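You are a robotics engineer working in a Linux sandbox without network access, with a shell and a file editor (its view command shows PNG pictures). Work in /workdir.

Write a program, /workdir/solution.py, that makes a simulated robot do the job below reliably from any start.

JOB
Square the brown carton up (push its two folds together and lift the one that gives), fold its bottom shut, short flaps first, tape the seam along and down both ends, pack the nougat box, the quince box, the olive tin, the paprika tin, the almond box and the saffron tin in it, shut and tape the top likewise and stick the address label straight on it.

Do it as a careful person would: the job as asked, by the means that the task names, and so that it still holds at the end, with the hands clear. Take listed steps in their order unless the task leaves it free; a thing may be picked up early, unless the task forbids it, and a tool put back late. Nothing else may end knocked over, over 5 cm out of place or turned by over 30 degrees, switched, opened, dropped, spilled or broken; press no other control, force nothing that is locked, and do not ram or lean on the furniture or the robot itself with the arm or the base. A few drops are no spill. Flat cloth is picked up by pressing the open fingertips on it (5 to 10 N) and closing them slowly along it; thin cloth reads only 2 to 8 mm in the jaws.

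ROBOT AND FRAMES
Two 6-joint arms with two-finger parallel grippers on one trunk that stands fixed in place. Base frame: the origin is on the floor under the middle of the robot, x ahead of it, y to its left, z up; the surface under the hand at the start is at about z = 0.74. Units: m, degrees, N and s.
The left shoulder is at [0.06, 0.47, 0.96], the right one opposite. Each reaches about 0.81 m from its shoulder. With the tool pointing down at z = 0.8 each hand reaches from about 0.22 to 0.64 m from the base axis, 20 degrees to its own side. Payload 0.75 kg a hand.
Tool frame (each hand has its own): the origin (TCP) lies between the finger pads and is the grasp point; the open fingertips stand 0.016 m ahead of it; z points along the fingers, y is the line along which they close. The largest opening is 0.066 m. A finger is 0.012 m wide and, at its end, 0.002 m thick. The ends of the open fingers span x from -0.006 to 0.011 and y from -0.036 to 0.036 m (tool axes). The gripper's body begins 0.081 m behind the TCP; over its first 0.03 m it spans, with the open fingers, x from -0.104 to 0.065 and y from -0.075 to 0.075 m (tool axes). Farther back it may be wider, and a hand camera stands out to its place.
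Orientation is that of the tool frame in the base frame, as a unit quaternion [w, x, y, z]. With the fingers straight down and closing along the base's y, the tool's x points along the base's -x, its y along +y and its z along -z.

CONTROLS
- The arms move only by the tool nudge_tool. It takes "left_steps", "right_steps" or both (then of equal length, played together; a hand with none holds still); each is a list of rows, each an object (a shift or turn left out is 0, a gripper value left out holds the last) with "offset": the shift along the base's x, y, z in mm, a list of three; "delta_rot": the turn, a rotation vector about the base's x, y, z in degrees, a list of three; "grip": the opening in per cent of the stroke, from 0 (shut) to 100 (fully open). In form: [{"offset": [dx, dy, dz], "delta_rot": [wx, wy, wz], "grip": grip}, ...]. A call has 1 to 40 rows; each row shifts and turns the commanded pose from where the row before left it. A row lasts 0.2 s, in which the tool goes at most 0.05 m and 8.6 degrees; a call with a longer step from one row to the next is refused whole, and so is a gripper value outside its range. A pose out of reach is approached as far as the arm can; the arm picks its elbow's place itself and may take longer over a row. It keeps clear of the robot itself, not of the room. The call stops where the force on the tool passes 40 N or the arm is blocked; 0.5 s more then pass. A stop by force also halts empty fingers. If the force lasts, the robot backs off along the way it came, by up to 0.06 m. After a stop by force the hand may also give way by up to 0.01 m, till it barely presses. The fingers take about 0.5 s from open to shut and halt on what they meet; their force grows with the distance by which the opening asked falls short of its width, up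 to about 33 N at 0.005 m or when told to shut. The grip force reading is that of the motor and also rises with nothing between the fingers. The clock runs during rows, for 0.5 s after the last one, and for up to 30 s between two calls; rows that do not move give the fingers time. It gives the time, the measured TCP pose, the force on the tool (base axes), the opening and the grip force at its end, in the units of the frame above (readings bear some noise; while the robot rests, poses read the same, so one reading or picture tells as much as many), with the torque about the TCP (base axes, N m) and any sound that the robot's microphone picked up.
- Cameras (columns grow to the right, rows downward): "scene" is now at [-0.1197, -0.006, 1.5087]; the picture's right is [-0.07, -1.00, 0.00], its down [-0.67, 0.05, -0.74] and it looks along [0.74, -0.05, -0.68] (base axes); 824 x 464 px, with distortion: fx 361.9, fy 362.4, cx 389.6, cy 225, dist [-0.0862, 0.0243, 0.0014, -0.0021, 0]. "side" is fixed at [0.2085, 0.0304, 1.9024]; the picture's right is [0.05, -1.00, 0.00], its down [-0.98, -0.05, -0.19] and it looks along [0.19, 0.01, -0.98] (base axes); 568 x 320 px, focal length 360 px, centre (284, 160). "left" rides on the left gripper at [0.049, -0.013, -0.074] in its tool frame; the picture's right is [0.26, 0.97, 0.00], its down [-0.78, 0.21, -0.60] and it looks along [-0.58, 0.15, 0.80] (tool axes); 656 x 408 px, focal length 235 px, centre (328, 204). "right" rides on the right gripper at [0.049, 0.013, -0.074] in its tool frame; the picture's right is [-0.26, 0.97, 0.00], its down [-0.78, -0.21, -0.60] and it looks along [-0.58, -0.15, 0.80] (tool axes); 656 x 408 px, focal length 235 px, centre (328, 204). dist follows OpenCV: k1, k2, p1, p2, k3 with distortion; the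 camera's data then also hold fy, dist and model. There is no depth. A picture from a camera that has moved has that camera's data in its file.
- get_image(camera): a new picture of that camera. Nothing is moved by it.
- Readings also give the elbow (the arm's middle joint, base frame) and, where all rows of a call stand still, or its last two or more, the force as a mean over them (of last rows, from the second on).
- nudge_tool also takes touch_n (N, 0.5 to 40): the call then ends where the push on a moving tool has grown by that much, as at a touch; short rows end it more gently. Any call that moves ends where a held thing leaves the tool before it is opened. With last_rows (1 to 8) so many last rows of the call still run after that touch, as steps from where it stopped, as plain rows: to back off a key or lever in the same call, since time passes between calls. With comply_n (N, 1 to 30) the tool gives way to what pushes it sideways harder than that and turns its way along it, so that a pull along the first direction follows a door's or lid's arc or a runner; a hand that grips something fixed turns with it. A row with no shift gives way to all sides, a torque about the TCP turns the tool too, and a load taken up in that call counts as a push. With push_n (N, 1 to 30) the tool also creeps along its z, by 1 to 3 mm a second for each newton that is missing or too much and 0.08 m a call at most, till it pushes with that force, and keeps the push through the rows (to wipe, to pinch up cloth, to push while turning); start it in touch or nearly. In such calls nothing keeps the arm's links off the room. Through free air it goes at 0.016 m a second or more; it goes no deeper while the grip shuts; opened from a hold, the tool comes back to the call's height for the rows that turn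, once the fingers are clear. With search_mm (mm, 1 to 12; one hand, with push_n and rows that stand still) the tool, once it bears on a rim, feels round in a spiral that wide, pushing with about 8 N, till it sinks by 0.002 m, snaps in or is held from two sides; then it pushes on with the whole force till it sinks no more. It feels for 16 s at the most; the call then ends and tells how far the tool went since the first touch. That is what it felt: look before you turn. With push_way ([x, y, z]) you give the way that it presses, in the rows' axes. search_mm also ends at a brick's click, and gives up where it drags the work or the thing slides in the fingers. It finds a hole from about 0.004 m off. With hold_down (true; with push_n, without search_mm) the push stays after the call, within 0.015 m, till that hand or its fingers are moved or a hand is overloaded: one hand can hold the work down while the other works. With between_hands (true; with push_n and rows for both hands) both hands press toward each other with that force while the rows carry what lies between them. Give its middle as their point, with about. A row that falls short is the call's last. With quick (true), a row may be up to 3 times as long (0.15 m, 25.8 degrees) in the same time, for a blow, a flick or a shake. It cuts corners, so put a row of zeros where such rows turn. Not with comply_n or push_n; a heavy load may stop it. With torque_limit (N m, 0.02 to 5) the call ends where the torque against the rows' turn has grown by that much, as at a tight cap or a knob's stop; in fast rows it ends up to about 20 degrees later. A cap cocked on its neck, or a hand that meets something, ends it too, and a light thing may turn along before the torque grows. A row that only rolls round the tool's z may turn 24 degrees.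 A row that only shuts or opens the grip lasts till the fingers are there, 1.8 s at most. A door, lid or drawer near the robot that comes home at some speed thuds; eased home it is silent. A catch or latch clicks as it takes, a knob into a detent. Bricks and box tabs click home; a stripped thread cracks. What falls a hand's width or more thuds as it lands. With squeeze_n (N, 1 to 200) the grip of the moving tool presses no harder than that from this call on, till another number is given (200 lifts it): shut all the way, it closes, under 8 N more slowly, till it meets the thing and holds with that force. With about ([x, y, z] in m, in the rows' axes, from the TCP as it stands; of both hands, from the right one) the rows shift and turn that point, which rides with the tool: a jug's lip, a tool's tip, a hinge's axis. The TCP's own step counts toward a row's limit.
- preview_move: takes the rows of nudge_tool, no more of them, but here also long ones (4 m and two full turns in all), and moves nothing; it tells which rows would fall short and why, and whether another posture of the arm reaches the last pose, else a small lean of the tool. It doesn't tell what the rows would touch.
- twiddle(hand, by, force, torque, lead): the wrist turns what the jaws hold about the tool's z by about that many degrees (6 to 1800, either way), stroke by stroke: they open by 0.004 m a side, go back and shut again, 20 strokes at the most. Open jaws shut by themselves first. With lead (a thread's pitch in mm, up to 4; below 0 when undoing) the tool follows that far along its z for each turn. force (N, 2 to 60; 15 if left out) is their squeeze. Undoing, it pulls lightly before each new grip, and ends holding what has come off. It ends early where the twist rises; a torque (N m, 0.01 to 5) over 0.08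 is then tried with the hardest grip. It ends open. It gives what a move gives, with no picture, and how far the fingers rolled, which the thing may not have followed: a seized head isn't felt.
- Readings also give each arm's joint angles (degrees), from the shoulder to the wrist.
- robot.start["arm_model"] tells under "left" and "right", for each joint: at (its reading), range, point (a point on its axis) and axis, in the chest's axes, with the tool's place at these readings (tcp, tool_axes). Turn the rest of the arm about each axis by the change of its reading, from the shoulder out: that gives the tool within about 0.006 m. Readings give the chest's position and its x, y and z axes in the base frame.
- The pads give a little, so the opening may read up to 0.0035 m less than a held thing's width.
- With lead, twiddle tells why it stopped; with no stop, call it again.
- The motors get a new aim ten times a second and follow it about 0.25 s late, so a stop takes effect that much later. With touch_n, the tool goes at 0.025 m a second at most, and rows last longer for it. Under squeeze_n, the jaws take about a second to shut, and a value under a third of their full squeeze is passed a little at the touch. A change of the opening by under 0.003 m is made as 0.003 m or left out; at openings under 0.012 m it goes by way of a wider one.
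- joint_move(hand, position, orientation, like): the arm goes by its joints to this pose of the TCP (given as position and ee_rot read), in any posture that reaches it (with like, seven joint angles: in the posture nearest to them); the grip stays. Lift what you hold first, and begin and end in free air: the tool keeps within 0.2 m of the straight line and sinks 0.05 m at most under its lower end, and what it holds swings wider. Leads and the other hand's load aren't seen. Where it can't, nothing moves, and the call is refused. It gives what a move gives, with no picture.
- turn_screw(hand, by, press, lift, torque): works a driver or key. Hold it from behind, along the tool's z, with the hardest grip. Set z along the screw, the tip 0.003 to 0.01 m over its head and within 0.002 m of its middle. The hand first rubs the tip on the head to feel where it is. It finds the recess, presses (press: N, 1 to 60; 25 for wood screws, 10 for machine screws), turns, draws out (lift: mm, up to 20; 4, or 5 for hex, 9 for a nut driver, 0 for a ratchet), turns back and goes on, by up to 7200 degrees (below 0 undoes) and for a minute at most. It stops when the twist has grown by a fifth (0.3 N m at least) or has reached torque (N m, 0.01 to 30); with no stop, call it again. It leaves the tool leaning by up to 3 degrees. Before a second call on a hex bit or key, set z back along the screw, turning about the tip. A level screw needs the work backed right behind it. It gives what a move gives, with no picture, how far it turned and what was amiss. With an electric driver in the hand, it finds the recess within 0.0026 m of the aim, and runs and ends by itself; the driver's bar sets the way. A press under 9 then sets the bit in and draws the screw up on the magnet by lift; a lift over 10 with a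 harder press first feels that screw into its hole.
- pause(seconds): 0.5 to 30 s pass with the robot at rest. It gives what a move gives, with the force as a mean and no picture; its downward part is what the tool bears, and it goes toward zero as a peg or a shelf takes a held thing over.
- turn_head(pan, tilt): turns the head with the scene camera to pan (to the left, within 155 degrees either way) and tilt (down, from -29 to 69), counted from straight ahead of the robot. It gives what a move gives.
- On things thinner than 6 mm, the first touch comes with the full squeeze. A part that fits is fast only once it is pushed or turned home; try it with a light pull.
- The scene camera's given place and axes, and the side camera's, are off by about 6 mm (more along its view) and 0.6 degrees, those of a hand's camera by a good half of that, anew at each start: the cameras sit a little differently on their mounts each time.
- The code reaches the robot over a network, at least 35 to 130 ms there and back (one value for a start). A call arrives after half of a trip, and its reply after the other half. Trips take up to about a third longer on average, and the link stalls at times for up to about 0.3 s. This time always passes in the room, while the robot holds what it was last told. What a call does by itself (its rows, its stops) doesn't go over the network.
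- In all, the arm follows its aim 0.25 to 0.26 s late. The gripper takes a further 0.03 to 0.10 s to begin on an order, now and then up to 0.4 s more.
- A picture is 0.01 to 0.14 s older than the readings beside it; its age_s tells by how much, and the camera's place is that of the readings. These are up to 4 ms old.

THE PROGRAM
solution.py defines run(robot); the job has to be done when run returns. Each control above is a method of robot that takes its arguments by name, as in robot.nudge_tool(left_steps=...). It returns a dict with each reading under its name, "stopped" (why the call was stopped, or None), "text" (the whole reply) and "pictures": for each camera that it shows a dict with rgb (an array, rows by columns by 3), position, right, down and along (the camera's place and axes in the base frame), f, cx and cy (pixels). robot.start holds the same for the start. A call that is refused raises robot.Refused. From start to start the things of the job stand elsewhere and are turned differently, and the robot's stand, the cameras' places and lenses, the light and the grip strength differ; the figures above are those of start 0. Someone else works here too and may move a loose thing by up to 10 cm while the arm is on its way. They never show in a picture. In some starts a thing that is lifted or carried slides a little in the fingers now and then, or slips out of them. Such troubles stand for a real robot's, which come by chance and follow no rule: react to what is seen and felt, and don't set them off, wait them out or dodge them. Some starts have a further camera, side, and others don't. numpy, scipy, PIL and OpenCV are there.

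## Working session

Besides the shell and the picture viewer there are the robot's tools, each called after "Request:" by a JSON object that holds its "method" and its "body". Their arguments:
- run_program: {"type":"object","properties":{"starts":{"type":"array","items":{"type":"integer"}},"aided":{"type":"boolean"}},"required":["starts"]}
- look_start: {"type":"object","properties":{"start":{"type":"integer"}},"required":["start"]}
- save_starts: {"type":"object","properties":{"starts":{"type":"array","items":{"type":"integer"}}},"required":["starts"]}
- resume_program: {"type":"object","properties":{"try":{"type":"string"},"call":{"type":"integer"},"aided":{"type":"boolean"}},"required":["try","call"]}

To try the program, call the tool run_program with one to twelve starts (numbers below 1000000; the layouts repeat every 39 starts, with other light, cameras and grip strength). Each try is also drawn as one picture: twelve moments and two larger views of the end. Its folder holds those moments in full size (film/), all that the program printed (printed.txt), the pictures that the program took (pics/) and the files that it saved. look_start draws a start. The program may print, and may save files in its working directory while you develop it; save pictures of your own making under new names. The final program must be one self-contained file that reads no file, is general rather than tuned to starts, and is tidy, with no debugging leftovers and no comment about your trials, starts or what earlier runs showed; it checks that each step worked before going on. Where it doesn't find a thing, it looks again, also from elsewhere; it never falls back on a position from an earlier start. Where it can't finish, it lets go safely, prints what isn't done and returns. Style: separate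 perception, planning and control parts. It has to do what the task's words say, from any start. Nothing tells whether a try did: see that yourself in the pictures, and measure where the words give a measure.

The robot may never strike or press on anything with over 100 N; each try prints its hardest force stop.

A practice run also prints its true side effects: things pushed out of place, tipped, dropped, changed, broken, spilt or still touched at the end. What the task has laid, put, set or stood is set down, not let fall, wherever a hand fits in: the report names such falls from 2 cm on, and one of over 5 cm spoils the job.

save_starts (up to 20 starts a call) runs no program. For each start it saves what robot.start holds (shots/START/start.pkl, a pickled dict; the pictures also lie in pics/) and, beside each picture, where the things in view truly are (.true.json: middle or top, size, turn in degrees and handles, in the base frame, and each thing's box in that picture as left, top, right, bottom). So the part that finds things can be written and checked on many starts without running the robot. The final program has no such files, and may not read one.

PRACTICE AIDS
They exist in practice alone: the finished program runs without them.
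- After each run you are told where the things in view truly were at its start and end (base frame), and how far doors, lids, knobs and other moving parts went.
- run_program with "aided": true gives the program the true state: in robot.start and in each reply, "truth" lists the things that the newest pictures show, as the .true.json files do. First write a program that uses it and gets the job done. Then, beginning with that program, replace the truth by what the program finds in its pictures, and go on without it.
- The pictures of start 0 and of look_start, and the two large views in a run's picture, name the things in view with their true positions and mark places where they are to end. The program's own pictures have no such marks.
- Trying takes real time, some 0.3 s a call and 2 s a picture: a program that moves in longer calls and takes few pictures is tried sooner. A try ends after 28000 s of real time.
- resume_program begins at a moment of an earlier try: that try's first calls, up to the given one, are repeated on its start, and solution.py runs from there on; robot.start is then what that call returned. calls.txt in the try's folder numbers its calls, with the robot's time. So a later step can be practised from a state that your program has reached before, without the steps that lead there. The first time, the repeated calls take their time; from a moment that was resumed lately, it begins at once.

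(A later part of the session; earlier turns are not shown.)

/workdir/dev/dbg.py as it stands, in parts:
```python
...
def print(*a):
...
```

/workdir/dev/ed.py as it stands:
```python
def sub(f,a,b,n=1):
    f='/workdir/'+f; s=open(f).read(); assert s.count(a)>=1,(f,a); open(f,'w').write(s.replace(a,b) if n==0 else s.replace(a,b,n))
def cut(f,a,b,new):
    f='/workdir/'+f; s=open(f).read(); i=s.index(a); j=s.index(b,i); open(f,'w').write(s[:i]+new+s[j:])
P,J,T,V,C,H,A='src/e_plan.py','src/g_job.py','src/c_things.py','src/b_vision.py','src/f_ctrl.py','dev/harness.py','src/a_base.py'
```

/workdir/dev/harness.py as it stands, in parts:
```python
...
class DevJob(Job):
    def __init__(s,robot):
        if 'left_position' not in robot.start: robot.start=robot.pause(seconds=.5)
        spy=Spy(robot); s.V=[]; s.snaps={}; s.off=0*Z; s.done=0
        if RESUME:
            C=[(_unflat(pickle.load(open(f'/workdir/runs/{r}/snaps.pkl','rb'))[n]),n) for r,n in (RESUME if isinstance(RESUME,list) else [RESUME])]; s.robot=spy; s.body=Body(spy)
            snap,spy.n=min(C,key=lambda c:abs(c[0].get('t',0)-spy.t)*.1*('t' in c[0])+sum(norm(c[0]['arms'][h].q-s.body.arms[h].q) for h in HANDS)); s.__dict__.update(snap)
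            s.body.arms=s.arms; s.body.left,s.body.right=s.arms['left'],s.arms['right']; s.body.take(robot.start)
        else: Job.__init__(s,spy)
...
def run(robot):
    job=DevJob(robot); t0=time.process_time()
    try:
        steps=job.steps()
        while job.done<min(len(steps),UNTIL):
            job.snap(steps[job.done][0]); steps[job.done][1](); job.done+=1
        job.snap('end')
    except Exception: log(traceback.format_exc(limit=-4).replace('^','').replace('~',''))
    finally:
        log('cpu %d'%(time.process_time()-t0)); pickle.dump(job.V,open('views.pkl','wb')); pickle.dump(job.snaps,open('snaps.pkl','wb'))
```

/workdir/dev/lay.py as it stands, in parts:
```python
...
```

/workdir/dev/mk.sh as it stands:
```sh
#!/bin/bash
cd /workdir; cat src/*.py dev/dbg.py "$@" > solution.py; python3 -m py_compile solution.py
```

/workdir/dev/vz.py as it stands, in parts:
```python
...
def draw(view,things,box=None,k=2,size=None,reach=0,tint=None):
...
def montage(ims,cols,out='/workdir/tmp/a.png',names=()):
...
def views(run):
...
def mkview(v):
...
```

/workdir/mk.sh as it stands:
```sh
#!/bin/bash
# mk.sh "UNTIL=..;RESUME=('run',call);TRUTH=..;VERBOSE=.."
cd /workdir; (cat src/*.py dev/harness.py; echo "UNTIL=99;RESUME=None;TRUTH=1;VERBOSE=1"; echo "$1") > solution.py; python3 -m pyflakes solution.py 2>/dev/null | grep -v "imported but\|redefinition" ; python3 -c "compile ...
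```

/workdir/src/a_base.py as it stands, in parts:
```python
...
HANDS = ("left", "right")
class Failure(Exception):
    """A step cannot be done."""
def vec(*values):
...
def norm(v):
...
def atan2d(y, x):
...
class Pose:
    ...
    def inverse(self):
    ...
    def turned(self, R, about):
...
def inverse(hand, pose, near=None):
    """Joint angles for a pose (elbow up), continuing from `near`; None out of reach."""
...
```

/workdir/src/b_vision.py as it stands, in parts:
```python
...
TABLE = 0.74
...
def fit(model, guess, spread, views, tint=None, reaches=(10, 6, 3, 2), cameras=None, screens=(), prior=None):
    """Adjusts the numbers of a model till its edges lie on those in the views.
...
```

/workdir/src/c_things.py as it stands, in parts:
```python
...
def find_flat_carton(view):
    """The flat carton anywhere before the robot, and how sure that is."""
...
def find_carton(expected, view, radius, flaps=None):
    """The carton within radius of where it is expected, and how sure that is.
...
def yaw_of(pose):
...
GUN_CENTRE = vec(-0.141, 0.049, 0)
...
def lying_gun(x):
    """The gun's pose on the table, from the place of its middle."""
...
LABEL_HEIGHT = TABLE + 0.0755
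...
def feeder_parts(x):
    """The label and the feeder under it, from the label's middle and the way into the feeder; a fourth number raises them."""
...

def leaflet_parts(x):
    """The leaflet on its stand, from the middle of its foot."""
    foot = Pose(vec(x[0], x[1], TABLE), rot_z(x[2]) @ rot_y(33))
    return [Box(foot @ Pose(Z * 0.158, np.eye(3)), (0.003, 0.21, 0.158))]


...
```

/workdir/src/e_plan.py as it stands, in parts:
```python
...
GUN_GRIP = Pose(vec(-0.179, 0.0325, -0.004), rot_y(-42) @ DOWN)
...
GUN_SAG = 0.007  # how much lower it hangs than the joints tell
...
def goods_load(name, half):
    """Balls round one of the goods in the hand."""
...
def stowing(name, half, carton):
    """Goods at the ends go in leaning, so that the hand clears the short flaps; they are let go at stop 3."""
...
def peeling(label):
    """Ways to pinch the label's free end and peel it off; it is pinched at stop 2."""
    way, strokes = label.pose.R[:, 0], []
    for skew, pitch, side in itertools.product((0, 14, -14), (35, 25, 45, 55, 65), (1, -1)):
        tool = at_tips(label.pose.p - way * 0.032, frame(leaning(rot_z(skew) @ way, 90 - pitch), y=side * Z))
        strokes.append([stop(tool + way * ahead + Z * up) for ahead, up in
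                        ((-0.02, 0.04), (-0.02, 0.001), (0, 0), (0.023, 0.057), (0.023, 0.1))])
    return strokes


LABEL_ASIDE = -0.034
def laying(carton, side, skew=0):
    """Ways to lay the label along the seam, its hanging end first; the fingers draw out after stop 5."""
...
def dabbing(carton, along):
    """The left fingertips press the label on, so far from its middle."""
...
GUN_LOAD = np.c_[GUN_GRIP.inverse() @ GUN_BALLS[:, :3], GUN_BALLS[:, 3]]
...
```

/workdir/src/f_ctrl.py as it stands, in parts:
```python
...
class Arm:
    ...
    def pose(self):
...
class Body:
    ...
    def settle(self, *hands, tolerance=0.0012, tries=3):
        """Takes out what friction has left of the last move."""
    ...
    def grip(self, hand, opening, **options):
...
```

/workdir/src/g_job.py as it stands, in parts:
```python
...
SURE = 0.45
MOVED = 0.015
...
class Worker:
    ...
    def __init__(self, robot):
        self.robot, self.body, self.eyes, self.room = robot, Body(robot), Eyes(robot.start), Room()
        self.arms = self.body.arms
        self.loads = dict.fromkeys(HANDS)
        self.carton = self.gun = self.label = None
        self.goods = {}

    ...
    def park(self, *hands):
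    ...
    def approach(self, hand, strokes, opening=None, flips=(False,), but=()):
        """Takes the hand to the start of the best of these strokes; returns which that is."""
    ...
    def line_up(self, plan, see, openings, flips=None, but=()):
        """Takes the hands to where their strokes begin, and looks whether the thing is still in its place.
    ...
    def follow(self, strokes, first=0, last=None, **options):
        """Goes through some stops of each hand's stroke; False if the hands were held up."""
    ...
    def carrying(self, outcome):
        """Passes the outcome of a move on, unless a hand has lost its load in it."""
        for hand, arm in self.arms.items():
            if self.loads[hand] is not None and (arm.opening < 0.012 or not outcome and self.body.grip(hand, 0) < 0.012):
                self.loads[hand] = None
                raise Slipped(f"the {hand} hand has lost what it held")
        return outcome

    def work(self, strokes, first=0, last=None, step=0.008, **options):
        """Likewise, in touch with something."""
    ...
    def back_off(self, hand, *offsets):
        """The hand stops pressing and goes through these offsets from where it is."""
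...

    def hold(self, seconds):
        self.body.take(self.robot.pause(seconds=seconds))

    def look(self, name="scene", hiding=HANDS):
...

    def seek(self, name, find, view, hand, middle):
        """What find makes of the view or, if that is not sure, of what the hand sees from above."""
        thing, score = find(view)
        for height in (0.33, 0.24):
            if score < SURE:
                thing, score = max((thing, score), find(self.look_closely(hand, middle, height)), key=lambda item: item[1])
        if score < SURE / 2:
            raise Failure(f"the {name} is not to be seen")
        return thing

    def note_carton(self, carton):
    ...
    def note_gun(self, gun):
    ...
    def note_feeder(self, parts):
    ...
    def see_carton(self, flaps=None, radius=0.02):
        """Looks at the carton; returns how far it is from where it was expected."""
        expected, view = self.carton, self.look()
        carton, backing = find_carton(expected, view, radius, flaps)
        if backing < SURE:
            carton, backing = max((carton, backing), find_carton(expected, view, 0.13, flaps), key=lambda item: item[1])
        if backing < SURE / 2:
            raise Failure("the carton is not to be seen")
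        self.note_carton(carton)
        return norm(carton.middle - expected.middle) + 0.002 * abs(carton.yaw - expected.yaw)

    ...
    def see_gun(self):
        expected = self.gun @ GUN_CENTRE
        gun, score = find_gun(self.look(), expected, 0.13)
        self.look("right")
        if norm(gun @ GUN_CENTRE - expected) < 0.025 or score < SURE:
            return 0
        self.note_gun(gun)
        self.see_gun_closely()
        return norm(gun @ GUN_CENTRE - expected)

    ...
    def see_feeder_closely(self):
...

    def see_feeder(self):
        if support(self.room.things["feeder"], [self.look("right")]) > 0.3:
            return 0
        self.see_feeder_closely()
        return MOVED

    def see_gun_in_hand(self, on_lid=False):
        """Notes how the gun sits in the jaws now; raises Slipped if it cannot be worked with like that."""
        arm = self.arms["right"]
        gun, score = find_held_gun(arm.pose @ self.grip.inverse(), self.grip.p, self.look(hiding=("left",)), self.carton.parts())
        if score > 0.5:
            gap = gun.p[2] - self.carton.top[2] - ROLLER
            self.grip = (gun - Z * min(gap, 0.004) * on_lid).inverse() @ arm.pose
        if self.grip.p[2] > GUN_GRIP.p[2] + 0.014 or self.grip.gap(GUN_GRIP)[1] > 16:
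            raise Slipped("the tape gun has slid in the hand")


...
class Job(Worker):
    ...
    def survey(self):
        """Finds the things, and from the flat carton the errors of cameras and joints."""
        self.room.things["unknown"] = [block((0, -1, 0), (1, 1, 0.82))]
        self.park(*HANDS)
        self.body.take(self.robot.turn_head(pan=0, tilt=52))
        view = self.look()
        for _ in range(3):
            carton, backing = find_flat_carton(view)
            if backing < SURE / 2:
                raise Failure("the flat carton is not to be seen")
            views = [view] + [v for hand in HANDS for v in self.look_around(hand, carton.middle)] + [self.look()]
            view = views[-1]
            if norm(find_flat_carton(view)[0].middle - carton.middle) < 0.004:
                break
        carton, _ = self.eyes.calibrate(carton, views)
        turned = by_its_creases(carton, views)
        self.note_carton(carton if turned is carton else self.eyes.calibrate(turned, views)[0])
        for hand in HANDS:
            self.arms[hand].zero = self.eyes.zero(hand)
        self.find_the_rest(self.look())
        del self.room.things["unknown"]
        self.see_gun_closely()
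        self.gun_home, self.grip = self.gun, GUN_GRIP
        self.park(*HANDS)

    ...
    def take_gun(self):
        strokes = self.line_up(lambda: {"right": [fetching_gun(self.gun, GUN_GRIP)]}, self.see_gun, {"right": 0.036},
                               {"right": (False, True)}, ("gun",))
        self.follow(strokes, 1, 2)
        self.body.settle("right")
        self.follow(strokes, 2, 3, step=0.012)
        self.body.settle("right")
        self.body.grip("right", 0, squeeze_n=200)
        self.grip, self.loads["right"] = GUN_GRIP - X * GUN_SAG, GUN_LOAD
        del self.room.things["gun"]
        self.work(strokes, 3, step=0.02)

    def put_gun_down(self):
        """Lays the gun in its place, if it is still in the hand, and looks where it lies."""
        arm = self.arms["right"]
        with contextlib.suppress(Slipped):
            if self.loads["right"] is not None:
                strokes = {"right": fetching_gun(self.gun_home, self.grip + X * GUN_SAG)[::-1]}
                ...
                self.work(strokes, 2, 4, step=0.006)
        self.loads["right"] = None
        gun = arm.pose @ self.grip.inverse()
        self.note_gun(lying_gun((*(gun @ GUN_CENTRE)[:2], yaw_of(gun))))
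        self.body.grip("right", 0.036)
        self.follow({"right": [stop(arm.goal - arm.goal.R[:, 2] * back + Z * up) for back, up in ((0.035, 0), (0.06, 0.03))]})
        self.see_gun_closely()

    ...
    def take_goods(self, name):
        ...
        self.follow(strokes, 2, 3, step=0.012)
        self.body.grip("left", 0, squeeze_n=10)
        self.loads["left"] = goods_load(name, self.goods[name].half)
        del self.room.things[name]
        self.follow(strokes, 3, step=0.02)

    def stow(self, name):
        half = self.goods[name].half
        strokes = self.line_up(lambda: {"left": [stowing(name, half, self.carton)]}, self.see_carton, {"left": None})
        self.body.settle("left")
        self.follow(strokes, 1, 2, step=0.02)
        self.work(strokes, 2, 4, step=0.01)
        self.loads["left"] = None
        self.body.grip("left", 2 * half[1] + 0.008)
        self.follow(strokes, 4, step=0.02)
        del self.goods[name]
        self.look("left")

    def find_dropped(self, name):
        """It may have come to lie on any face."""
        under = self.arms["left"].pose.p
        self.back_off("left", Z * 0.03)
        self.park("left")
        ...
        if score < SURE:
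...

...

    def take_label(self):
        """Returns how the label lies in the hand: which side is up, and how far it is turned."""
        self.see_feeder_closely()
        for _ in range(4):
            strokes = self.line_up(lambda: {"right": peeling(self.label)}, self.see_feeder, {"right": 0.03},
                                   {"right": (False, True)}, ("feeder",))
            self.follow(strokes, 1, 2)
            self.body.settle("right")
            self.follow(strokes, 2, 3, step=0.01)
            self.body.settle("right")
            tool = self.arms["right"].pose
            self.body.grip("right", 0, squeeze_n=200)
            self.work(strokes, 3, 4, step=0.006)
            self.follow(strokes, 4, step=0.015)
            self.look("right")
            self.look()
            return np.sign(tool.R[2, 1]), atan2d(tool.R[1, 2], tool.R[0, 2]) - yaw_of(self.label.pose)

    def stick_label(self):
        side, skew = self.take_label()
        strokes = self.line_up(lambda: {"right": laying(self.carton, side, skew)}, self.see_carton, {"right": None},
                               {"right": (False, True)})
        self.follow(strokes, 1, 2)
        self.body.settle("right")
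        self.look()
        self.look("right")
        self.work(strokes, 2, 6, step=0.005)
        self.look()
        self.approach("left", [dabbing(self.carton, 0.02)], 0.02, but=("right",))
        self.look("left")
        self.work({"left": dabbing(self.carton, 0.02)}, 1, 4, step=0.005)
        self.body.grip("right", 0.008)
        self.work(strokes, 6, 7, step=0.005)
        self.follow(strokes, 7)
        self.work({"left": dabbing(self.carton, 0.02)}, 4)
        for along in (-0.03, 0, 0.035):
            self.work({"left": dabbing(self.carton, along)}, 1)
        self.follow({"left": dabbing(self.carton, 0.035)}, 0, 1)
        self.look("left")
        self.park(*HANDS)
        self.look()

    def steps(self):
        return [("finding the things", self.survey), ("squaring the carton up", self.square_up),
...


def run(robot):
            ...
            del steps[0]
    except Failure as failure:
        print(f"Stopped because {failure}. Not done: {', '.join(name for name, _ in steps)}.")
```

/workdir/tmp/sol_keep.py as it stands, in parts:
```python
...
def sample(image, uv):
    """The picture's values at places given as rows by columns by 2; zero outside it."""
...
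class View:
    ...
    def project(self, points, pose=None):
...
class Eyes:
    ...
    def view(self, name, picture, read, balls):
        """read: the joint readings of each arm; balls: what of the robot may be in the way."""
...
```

View /workdir/tmp/a.png

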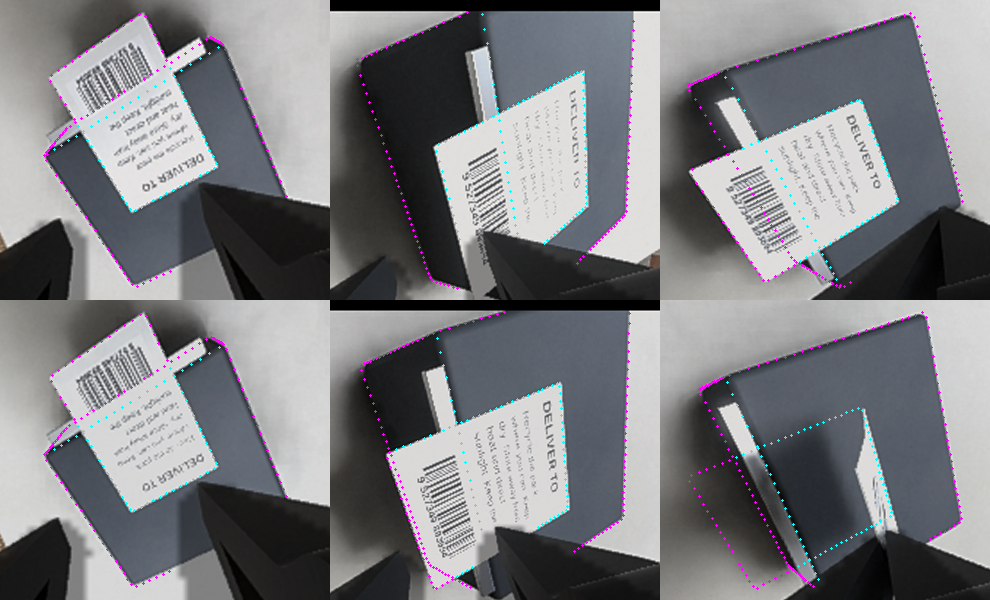

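```bash
cd /workdir && export PYTHONPATH=dev:tmp:$PYTHONPATH OMP_NUM_THREADS=1; cat src/d_eyes.py | sed -n 1,45p; sed -n 1,30p src/a_base.py; grep -n "def take_folds" -A26 src/g_job.py; cat > tmp/k1.py <<'E'
from vz import *
ims=[];N=[]
for run in ('086_start3','086_start17'):
  for v in views(run):
    if v['by'][0]=='stow':
        w=mkview(v); w.clear[:]=1; ims.append(draw(w,[],(0,0,656,408),size=(330,205))); N.append(v['n'])
montage(ims,4,names=N)
E
python3 tmp/k1.py
```

```text
# ======================================================================================
# Perception: where the cameras and the hands truly are
# ======================================================================================

ZERO_SPREAD = vec(1.5, 0.4, 0.4, 2.5, 2.0, 2.0)
MOUNT_SPREAD = vec(0.003, 0.003, 0.005, 0.35, 0.35, 0.35)
FINGER_EDGES = [Edge(vec(*start) * (1, side, 1), vec(*end) * (1, side, 1), vec(*out) * (1, side, 1))
                for side in (1, -1) for start, end, out in (
                    ((0.0087, 0.033, 0.016), (0.0159, 0.0491, -0.02), X),
                    ((0.0098, 0.033, 0.016), (-0.0022, 0.033, 0.016), Z),
                    ((-0.0022, 0.033, 0.016), (-0.0102, 0.033, -0.03), -X - Y))]
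HEAD_SPREAD = vec(0.006, 0.006, 0.01, 0.6, 0.6, 0.6)


def small_pose(numbers):
    return Pose(numbers[:3], from_rotvec(numbers[3:]))


def told_tool(hand, reply):
    w, x, y, z = reply[hand + "_ee_rot"]
    return Pose(reply[hand + "_position"], Rotation.from_quat([x, y, z, w]).as_matrix())


class Eyes:
    """The cameras, and the errors of their mounts and of the joints' zeros."""

    def __init__(self, start):
        self.mounts = {h: told_tool(h, start).inverse() @ View(h, start["pictures"][h]).told for h in HANDS}
        self.errors = np.zeros(30)

    def zero(self, hand, errors=None):
        return (self.errors if errors is None else errors)[12 * HANDS.index(hand):][:6]

    def hand_camera(self, hand, read, errors):
        tool = forward(hand, read + self.zero(hand, errors))
        return tool @ self.mounts[hand] @ small_pose(errors[12 * HANDS.index(hand) + 6:][:6])

    def place(self, view, errors):
        if view.name in HANDS:
            return self.hand_camera(view.name, view.joints, errors)
        return view.told @ small_pose(errors[24:])

    def view(self, name, picture, read, balls):
        """read: the joint readings of each arm; balls: what of the robot may be in the way."""
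"""Squares a flat carton up, shuts and tapes it, packs it, and labels it, with two soft arms."""
import contextlib
import functools
import itertools

import cv2
import numpy as np
from scipy.spatial.transform import Rotation

# ======================================================================================
# Geometry and the arms' kinematics (metres and degrees)
# ======================================================================================

X, Y, Z = np.eye(3)
HANDS = ("left", "right")


class Failure(Exception):
    """A step cannot be done."""


def vec(*values):
    return np.array(values, float)


def norm(v):
    return float(np.linalg.norm(v))


def unit(v):
306:    def take_folds(self):
307-        def plan():
308-            strokes = squeezing(self.carton, [(self.carton.corner, lead, 0) for lead in (-0.025, 0.002)])
309-            return {hand: [led_in(stroke, Z * 0.05)] for hand, stroke in strokes.items()}
310-
311-        self.work(self.line_up(plan, self.see_carton, both(0.066)), 1)
312-
313-    def overbend(self, seconds):
314-        """Holds the carton well past square, so that it springs back to square."""
315-        start = max(55, self.carton.corner)
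316-        self.work(squeezing(self.carton, [(a, 0.002, 3) for a in np.linspace(start, 138, 9)]), step=0.012, turn=4)
317-        self.hold(seconds)
318-        back = squeezing(self.carton, [(a, 0.003, 0) for a in np.linspace(125, start + 10, 6)] + [(start, 0, 0), (start, -0.02, 0)])
319-        self.work(back, step=0.012, turn=4)
320-        self.body.move({hand: self.arms[hand].goal + Z * 0.1 for hand in HANDS})
321-        self.note_carton(Carton(*(self.carton.middle - self.carton.u * 0.02 * cosd(self.carton.corner))[:2], self.carton.yaw, 90, LYING))
322-        self.park(*HANDS)
323-
324-    def stand_up(self):
325-        """Stands the carton with its bottom up."""
326-        goal = standing_place(self.room, self.carton)
327-        strokes = self.line_up(lambda: {"right": standing_up(self.carton, goal)}, self.see_carton, {"right": 0.04})
328-        self.follow(strokes, 1, 2, step=0.015)
329-        self.work(strokes, 2, 3, step=0.005, grip={"right": 0}, rest=2)
330-        self.work(strokes, 3, -1, step=0.03)
331-        self.body.grip("right", 0.03)
332-        self.follow(strokes, -1)
```

View /workdir/tmp/a.png

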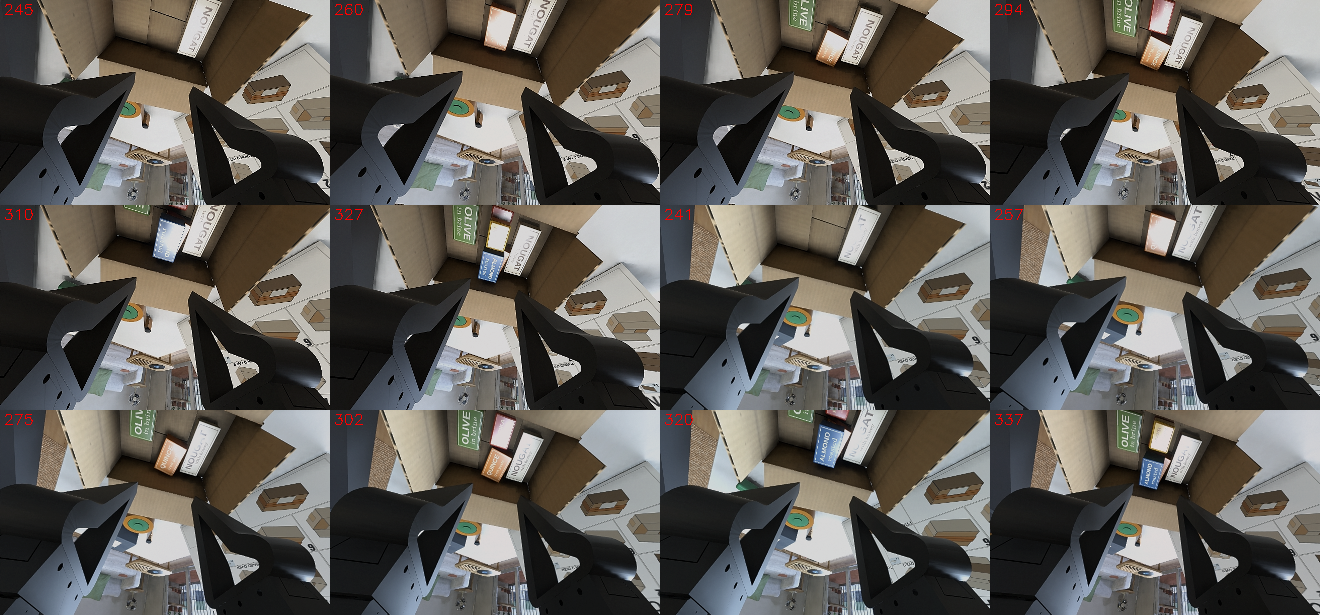

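```bash
cd /workdir && export PYTHONPATH=dev:tmp:$PYTHONPATH OMP_NUM_THREADS=1; cat > tmp/e.py <<'E'
from ed import *
sub(P,"way * 0.032, frame","way * 0.034, frame")
sub(P,"0.077","0.079",0)
sub(T,'''def leaflet_parts(x):''','''def feeder_close_up(label, view):
    """The feeder whose place is nearly known, also in height, and how sure that is."""
    guess = vec(*label.pose.p[:2], yaw_of(label.pose), label.pose.p[2] - LABEL_HEIGHT)
    place, backing = fit(feeder_parts, guess, (0.004, 0.004, 2, 0.004), [view], None, (8, 5, 3, 2))
    return feeder_parts(place), backing


def is_white(view, middle):
    """Whether the label shows round this point."""
    uv = view.project(middle + np.stack(np.meshgrid(*[np.linspace(-0.012, 0.012, 7)] * 2, [0]), -1)[:, :, 0])
    return np.mean((sample(view.value, uv) > 0.72) & (sample(view.saturation, uv) < 0.16)) > 0.5


def leaflet_parts(x):''')
cut(J,'    def see_feeder(self):','    def see_gun_in_hand','''    def see_feeder(self):
        parts, backing = feeder_close_up(self.label, self.look("right"))
        if backing < SURE:
            self.see_feeder_closely()
            return MOVED
        self.note_feeder(parts)
        return 0

''')
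cut(J,'    def take_label(self):','    def steps','''    def take_label(self):
        """Returns how the label lies in the hand: which side is up, and how far it is turned."""
        self.see_feeder_closely()
        for _ in range(4):
            strokes = self.line_up(lambda: {"right": peeling(self.label)}, self.see_feeder, {"right": 0.03},
                                   {"right": (False, True)}, ("feeder",))
            self.follow(strokes, 1, 2)
            self.body.settle("right")
            self.follow(strokes, 2, 3, step=0.01)
            self.body.settle("right")
            tool = self.arms["right"].pose
            self.grasp(strokes, 200)
            self.work(strokes, 3, 4, step=0.006)
            self.follow(strokes, 4, step=0.015)
            self.park("right")
            if not is_white(self.look(), self.label.pose @ (X * 0.02)):
                return np.sign(tool.R[2, 1]), atan2d(tool.R[1, 2], tool.R[0, 2]) - yaw_of(self.label.pose)
            self.release("right", 0.03)
        raise Failure("the label does not come off")

    def stick_label(self):
        side, skew = self.take_label()
        strokes = self.line_up(lambda: {"right": laying(self.carton, side, skew)}, self.see_carton, {"right": None},
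                               {"right": (False, True)})
        self.follow(strokes, 1, 2)
        self.body.settle("right")
        self.work(strokes, 2, 6, step=0.005)
        self.approach("left", [dabbing(self.carton, 0.02)], 0.02, but=("right",))
        self.work({"left": dabbing(self.carton, 0.02)}, 1, 4, step=0.005)
        self.release("right", 0.008)
        self.work(strokes, 6, 7, step=0.005)
        self.follow(strokes, 7)
        self.work({"left": dabbing(self.carton, 0.02)}, 4)
        for along in (-0.03, -0.018, 0.008, 0.03):
            self.work({"left": dabbing(self.carton, along)}, 1)
        self.back_off("left", Z * 0.03)
        self.park(*HANDS)
        if not is_white(self.look(), self.carton.top + self.carton.w * LABEL_ASIDE + self.carton.u * 0.01):
            raise Failure("the label is not on the lid")

''')
sub(J,'''        self.loads = dict.fromkeys(HANDS)
''','''        self.loads, self.taken = dict.fromkeys(HANDS), dict.fromkeys(HANDS)
''')
sub(J,'''                self.loads[hand] = None
                raise Slipped''','''                self.loads[hand] = self.taken[hand] = None
                raise Slipped''')
sub(J,'''    def hold(self, seconds):''','''    def grasp(self, strokes, force, load=None):
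        """Shuts the hand on a thing, at stop 2 of its stroke."""
        (hand, stroke), = strokes.items()
        self.body.grip(hand, 0, squeeze_n=force)
        self.loads[hand], self.taken[hand] = load, stroke

    def release(self, hand, opening):
        self.loads[hand] = self.taken[hand] = None
        self.body.grip(hand, opening)

    def let_go(self):
        """Puts back what the hands hold, and takes them out of the way."""
        for hand in reversed(HANDS):
            with contextlib.suppress(Failure, self.robot.Refused):
                self.back_off(hand, Z * 0.04)
            with contextlib.suppress(Failure, self.robot.Refused):
                if self.taken[hand]:
                    strokes = {hand: self.taken[hand][::-1]}
                    self.approach(hand, [strokes[hand]], flips=(False, True), but=self.room.things)
                    self.work(strokes, 1, -2)
                    self.release(hand, self.arms[hand].opening + 0.014)
                    self.follow(strokes, -2)
                self.park(hand)

    def hold(self, seconds):''')
sub(J,'''        self.body.grip("right", 0, squeeze_n=200)
        self.grip, self.loads["right"] = GUN_GRIP - X * GUN_SAG, GUN_LOAD
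''','''        self.grasp(strokes, 200, GUN_LOAD)
        self.grip = GUN_GRIP - X * GUN_SAG
''')
sub(J,'''        self.loads["right"] = None
        gun = arm.pose @ self.grip.inverse()
        self.note_gun(lying_gun((*(gun @ GUN_CENTRE)[:2], yaw_of(gun))))
        self.body.grip("right", 0.036)
''','''        gun = arm.pose @ self.grip.inverse()
        self.note_gun(lying_gun((*(gun @ GUN_CENTRE)[:2], yaw_of(gun))))
        self.release("right", 0.036)
''')
sub(J,'''        self.body.grip("left", 0, squeeze_n=10)
        self.loads["left"] = goods_load(name, self.goods[name].half)
''','''        self.grasp(strokes, 10, goods_load(name, self.goods[name].half))
''')
cut(J,'    def stow(self, name):','    def find_dropped','''    def stow(self, name):
        half, arm = self.goods[name].half, self.arms["left"]
        for _ in range(3):
            strokes = self.line_up(lambda: {"left": [stowing(name, half, self.carton)]}, self.see_carton, {"left": None})
            self.body.settle("left")
            self.follow(strokes, 1, 2, step=0.02)
            self.work(strokes, 2, 4, step=0.01)
            if norm(arm.pose.p - strokes["left"][3][0].p) < 0.012 or arm.pose.p[2] < self.carton.top[2] - 0.025:
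                self.release("left", 2 * half[1] + 0.008)
                self.follow(strokes, 4, step=0.02)
                del self.goods[name]
                return
            self.follow(strokes, 5, step=0.02)
        raise Failure(f"the {name} does not go in")

''')
sub(J,'''        self.look("right")
        if norm(gun''','''        if norm(gun''')
sub(J,'''        if backing < SURE / 2:
            raise Failure("the carton is not to be seen")
        self.note_carton(carton)
''','''        if backing < SURE / 2:
            carton = self.seek("carton", lambda v: find_carton(expected, v, 0.13, flaps), self.look(), self.idle_hand(), expected.middle)
        self.note_carton(carton)
''')
sub(J,'''    def seek(self''','''    def idle_hand(self):
        return min(HANDS, key=lambda h: norm(self.arms[h].push) + bool(self.taken[h]))

    def seek(self''')
sub(J,'''            carton, backing = find_flat_carton(view)
            if backing < SURE / 2:
                raise Failure("the flat carton is not to be seen")
''','''            carton = self.seek("flat carton", find_flat_carton, view, "left", vec(0.42, 0.05, TABLE))
''')
sub(J,'''    except Failure as failure:
        print(''','''    except (Failure, robot.Refused) as failure:
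        job.let_go()
        print(''')
sub(H,'''snap); s''','''snap); s''',0) if 0 else None
sub(H,"s.__dict__.update(snap)","s.taken=dict.fromkeys(HANDS); s.__dict__.update(snap)")
sub(H,'''replace('~',''))
''','''replace('~','')); job.let_go()
''')
E
python3 tmp/e.py; cat > tmp/l4.py <<'E'
from vz import *
for run in('088_start3','089_start3'):
  for v in views(run):
    if v['name']=='scene' and v['n']>433:
        w=mkview(v); c=v['carton']; print(run,v['n'],is_white(w,v['label'].pose@(X*.02)),is_white(w,c.top+c.w*LABEL_ASIDE+c.u*.01))
import os
o=[]
for run in sorted(os.listdir('runs')):
    if run<'075' or not os.path.exists(f'runs/{run}/views.pkl'): continue
    try: V=views(run)
    except Exception: continue
    for v in V:
        if v['name']=='scene' and v['label'] is not None and v['by'][0]=='see_lying_carton':
            w=mkview(v); p=w.project(v['label'].pose@(X*.02))[None,None]; o.append((run[4:],is_white(w,v['label'].pose@(X*.02)),round(float(sample(w.value,p)[0,0]),2))); break
print(o)
E
python3 tmp/l4.py; ./mk.sh "TRUTH=0;VERBOSE=0"
```

```text
088_start3 443 True False
088_start3 447 True False
088_start3 465 True False
089_start3 444 False False
089_start3 448 False False
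089_start3 451 False False
089_start3 454 False True
089_start3 471 False True
[('start14', np.True_, 1.09), ('start17', np.True_, 1.0), ('start20', np.True_, 1.06), ('start3', np.True_, 1.03)]
```

Request:
{"method": "run_program", "body": {"starts": [78,79,80,81,82,83,84,85,86,87,88,89], "aided": true}}

```text
start 78: the program ran to its end; ended at 281 s after 127 calls; force stops 0; side effects: none; picture: runs/090_start78/film.png
truly, at the start (base frame, m): brown carton middle [0.407, 0.092, 0.742], turned -74.0 degrees; nougat box middle [0.468, 0.385, 0.762], turned 109.0 degrees; brown carton inside top [0.366, 0.081, 0.813], turned -74.0 degrees; quince box middle [0.56, 0.361, 0.767], turned 109.0 degrees; olive tin middle [0.527, 0.46, 0.765], turned 109.0 degrees; paprika tin middle [0.639, 0.378, 0.77], turned 109.0 degrees; almond box middle [0.602, 0.486, 0.768], turned 109.0 degrees; saffron tin middle [0.681, 0.452, 0.762], turned 109.0 degrees; address label middle [0.487, -0.44, 0.815], turned -65.0 degrees; brown carton back bottom flap middle [0.365, -0.065, 0.751], turned to 0.0 degrees (shut 90.0, open 0.0); brown carton back wall middle [0.446, -0.042, 0.751], turned to 178.0 degrees (shut 90.0, open 0.0); brown carton front bottom flap middle [0.326, 0.069, 0.742], turned to 0.0 degrees (shut 90.0, open 0.0); brown carton left bottom flap middle [0.32, 0.104, 0.748], turned to 0.0 degrees (shut 90.0, open 0.0); brown carton left wall middle [0.397, 0.126, 0.748], turned to 2.0 degrees (shut 90.0, open 0.0); goods board middle [0.562, 0.417, 0.745], turned 109.0 degrees; brown carton back top flap middle [0.526, -0.018, 0.751], turned to 0.0 degrees (shut 90.0, open 0.0)
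truly, at the end (base frame, m): brown carton middle [0.337, -0.043, 0.859], turned -24.0 degrees; nougat box middle [0.468, 0.385, 0.762], turned 109.0 degrees; brown carton inside top [0.366, 0.022, 0.901], turned -24.0 degrees; quince box middle [0.56, 0.361, 0.767], turned 109.0 degrees; olive tin middle [0.527, 0.46, 0.765], turned 109.0 degrees; paprika tin middle [0.639, 0.378, 0.77], turned 109.0 degrees; almond box middle [0.602, 0.486, 0.768], turned 109.0 degrees; saffron tin middle [0.681, 0.452, 0.762], turned 109.0 degrees; address label middle [0.487, -0.44, 0.815], turned -65.0 degrees; label feeder middle [0.521, -0.424, 0.777], turned -65.0 degrees; goods board middle [0.562, 0.417, 0.745], turned 109.0 degrees; green tape gun middle [0.442, -0.243, 0.769], turned -5.0 degrees; brown carton left bottom flap middle [0.295, 0.047, 0.939], turned to 1.3 degrees (shut 90.0, open 0.0); brown carton front bottom flap middle [0.337, -0.043, 0.943], turned to -0.4 degrees (shut 90.0, open 0.0); brown carton back bottom flap middle [0.446, 0.05, 0.943], turned to -0.3 degrees (shut 90.0, open 0.0)
truly, parts that move: brown carton back bottom flap turns from 90 (shut) to 0 (open) degrees: 0 at the start, -7.2 to 0.2 on the way, -0.3 at the end; brown carton back wall turns from 90 (shut) to 0 (open) degrees: 178 at the start, 45 to 178 on the way, 116.3 at the end; brown carton front bottom flap turns from 90 (shut) to 0 (open) degrees: 0 at the start, -1.1 to 0.1 on the way, -0.4 at the end; brown carton left bottom flap turns from 90 (shut) to 0 (open) degrees: 0 at the start, 0 to 2.7 on the way, 1.3 at the end; brown carton left wall turns from 90 (shut) to 0 (open) degrees: 2 at the start, 2 to 135 on the way, 63.7 at the end; brown carton back top flap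 turns from 90 (shut) to 0 (open) degrees: 0 at the start, 0 to 0.1 on the way, 0.1 at the end; brown carton front top flap turns from 90 (shut) to 0 (open) degrees: 0 at the start, 0 to 0 on the way, 0 at the end; brown carton left top flap turns from 90 (shut) to 0 (open) degrees: 0 at the start, 0 to 0 on the way, 0 at the end

start 79: the program ran to its end; ended at 405 s after 192 calls; force stops 0; side effects: none; picture: runs/090_start79/film.png
truly, at the start (base frame, m): brown carton middle [0.471, 0.047, 0.742], turned -118.0 degrees; nougat box middle [0.57, 0.378, 0.762], turned -73.0 degrees; brown carton inside top [0.434, 0.067, 0.813], turned -118.0 degrees; quince box middle [0.478, 0.404, 0.767], turned -73.0 degrees; olive tin middle [0.509, 0.305, 0.765], turned -73.0 degrees; paprika tin middle [0.399, 0.39, 0.77], turned -73.0 degrees; almond box middle [0.432, 0.281, 0.768], turned -73.0 degrees; saffron tin middle [0.354, 0.317, 0.762], turned -73.0 degrees; address label middle [0.423, -0.495, 0.815], turned -110.0 degrees; brown carton back bottom flap middle [0.332, -0.037, 0.751], turned to 0.0 degrees (shut 90.0, open 0.0); goods board middle [0.474, 0.349, 0.745], turned -73.0 degrees; brown carton back wall middle [0.406, -0.076, 0.751], turned to 178.0 degrees (shut 90.0, open 0.0); brown carton front bottom flap middle [0.397, 0.086, 0.742], turned to 0.0 degrees (shut 90.0, open 0.0); brown carton left bottom flap middle [0.417, 0.116, 0.748], turned to 0.0 degrees (shut 90.0, open 0.0); brown carton back top flap middle [0.48, -0.116, 0.751], turned to 0.0 degrees (shut 90.0, open 0.0); brown carton left wall middle [0.488, 0.078, 0.748], turned to 2.0 degrees (shut 90.0, open 0.0)
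truly, at the end (base frame, m): brown carton middle [0.304, 0.003, 0.859], turned -147.0 degrees; nougat box middle [0.57, 0.378, 0.762], turned -73.0 degrees; brown carton inside top [0.343, -0.058, 0.901], turned -147.0 degrees; quince box middle [0.478, 0.404, 0.767], turned -73.0 degrees; olive tin middle [0.509, 0.305, 0.765], turned -73.0 degrees; paprika tin middle [0.399, 0.39, 0.77], turned -73.0 degrees; almond box middle [0.432, 0.281, 0.768], turned -73.0 degrees; saffron tin middle [0.354, 0.317, 0.762], turned -73.0 degrees; address label middle [0.423, -0.495, 0.815], turned -110.0 degrees; label feeder middle [0.458, -0.508, 0.777], turned -110.0 degrees; goods board middle [0.474, 0.349, 0.745], turned -73.0 degrees; green tape gun middle [0.465, -0.299, 0.769], turned 3.0 degrees; brown carton right bottom flap middle [0.282, -0.098, 0.903], turned to 90.0 degrees (shut 90.0, open 0.0); brown carton back wall middle [0.378, -0.12, 0.859], turned to 91.8 degrees (shut 90.0, open 0.0); brown carton back bottom flap middle [0.359, -0.09, 0.907], turned to 90.3 degrees (shut 90.0, open 0.0); brown carton right wall middle [0.251, -0.116, 0.859], turned to 88.2 degrees (shut 90.0, open 0.0)
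truly, parts that move: brown carton back bottom flap turns from 90 (shut) to 0 (open) degrees: 0 at the start, -7.9 to 90.4 on the way, 90.3 at the end; brown carton back wall turns from 90 (shut) to 0 (open) degrees: 178 at the start, 45 to 178 on the way, 91.8 at the end; brown carton front bottom flap turns from 90 (shut) to 0 (open) degrees: 0 at the start, -1.6 to 90.4 on the way, 90.3 at the end; brown carton left bottom flap turns from 90 (shut) to 0 (open) degrees: 0 at the start, 0 to 140.2 on the way, 90 at the end; brown carton back top flap turns from 90 (shut) to 0 (open) degrees: 0 at the start, 0 to 0.6 on the way, 0.2 at the end; brown carton left wall turns from 90 (shut) to 0 (open) degrees: 2 at the start, 2 to 135 on the way, 88.2 at the end; brown carton left top flap turns from 90 (shut) to 0 (open) degrees: 0 at the start, 0 to 0 on the way, 0 at the end; brown carton front top flap turns from 90 (shut) to 0 (open) degrees: 0 at the start, 0 to 2.9 on the way, 1.7 at the end

start 80: the program ran to its end; ended at 623 s after 319 calls; force stops 0; side effects: none; picture: runs/090_start80/film.png
truly, at the start (base frame, m): brown carton middle [0.413, 0.015, 0.742], turned -89.0 degrees; nougat box middle [0.337, 0.191, 0.762], turned 178.0 degrees; brown carton inside top [0.371, 0.014, 0.814], turned -89.0 degrees; quince box middle [0.393, 0.269, 0.767], turned 178.0 degrees; olive tin middle [0.289, 0.273, 0.765], turned 178.0 degrees; paprika tin middle [0.406, 0.348, 0.77], turned 178.0 degrees; almond box middle [0.292, 0.353, 0.768], turned 178.0 degrees; saffron tin middle [0.352, 0.415, 0.762], turned 178.0 degrees; address label middle [0.346, -0.504, 0.815], turned -83.0 degrees; brown carton front bottom flap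 middle [0.329, 0.013, 0.742], turned to -0.0 degrees (shut 90.0, open 0.0); brown carton left bottom flap middle [0.333, 0.048, 0.748], turned to 0.0 degrees (shut 90.0, open 0.0); brown carton left wall middle [0.412, 0.05, 0.748], turned to 2.0 degrees (shut 90.0, open 0.0); brown carton back bottom flap middle [0.332, -0.127, 0.751], turned to 0.0 degrees (shut 90.0, open 0.0); brown carton back wall middle [0.416, -0.125, 0.751], turned to 178.0 degrees (shut 90.0, open 0.0); brown carton front top flap middle [0.497, 0.017, 0.742], turned to -0.0 degrees (shut 90.0, open 0.0); brown carton left top flap middle [0.492, 0.052, 0.748], turned to 0.0 degrees (shut 90.0, open 0.0)
truly, at the end (base frame, m): brown carton middle [0.316, 0.008, 0.859], turned -146.0 degrees; nougat box middle [0.348, 0.238, 0.762], turned -176.0 degrees; quince box middle [0.394, 0.321, 0.767], turned -176.0 degrees; olive tin middle [0.291, 0.314, 0.765], turned -176.0 degrees; paprika tin middle [0.398, 0.401, 0.77], turned -176.0 degrees; almond box middle [0.285, 0.393, 0.768], turned -176.0 degrees; saffron tin middle [0.337, 0.461, 0.762], turned -176.0 degrees; address label middle [0.346, -0.504, 0.815], turned -83.0 degrees; label feeder middle [0.383, -0.499, 0.777], turned -83.0 degrees; goods board middle [0.34, 0.339, 0.745], turned -176.0 degrees; green tape gun middle [0.368, -0.287, 0.769], turned -13.0 degrees; brown carton back bottom flap middle [0.379, -0.089, 0.929], turned to 52.9 degrees (shut 90.0, open 0.0); brown carton right bottom flap middle [0.297, -0.092, 0.905], turned to 87.4 degrees (shut 90.0, open 0.0); brown carton back wall middle [0.395, -0.112, 0.859], turned to 90.7 degrees (shut 90.0, open 0.0); brown carton right wall middle [0.267, -0.112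, 0.859], turned to 89.3 degrees (shut 90.0, open 0.0)
truly, parts that move: brown carton front bottom flap turns from 90 (shut) to 0 (open) degrees: -0 at the start, -1.3 to 90.3 on the way, 44.6 at the end; brown carton left bottom flap turns from 90 (shut) to 0 (open) degrees: 0 at the start, -0.6 to 140 on the way, 86.8 at the end; brown carton left wall turns from 90 (shut) to 0 (open) degrees: 2 at the start, 2 to 135 on the way, 89.3 at the end; brown carton back bottom flap turns from 90 (shut) to 0 (open) degrees: 0 at the start, -7.9 to 90.3 on the way, 52.9 at the end; brown carton back wall turns from 90 (shut) to 0 (open) degrees: 178 at the start, 45 to 178 on the way, 90.7 at the end; brown carton front top flap turns from 90 (shut) to 0 (open) degrees: -0 at the start, -0.1 to 1.7 on the way, 1.5 at the end; brown carton left top flap turns from 90 (shut) to 0 (open) degrees: 0 at the start, -0.5 to 0 on the way, -0.3 at the end; brown carton back top flap turns from 90 (shut) to 0 (open) degrees: 0 at the start, -2.3 to 0.1 on the way, 0.1 at the end

start 81: the program ran to its end; ended at 549 s after 285 calls; force stops 0; side effects: none; picture: runs/090_start81/film.png
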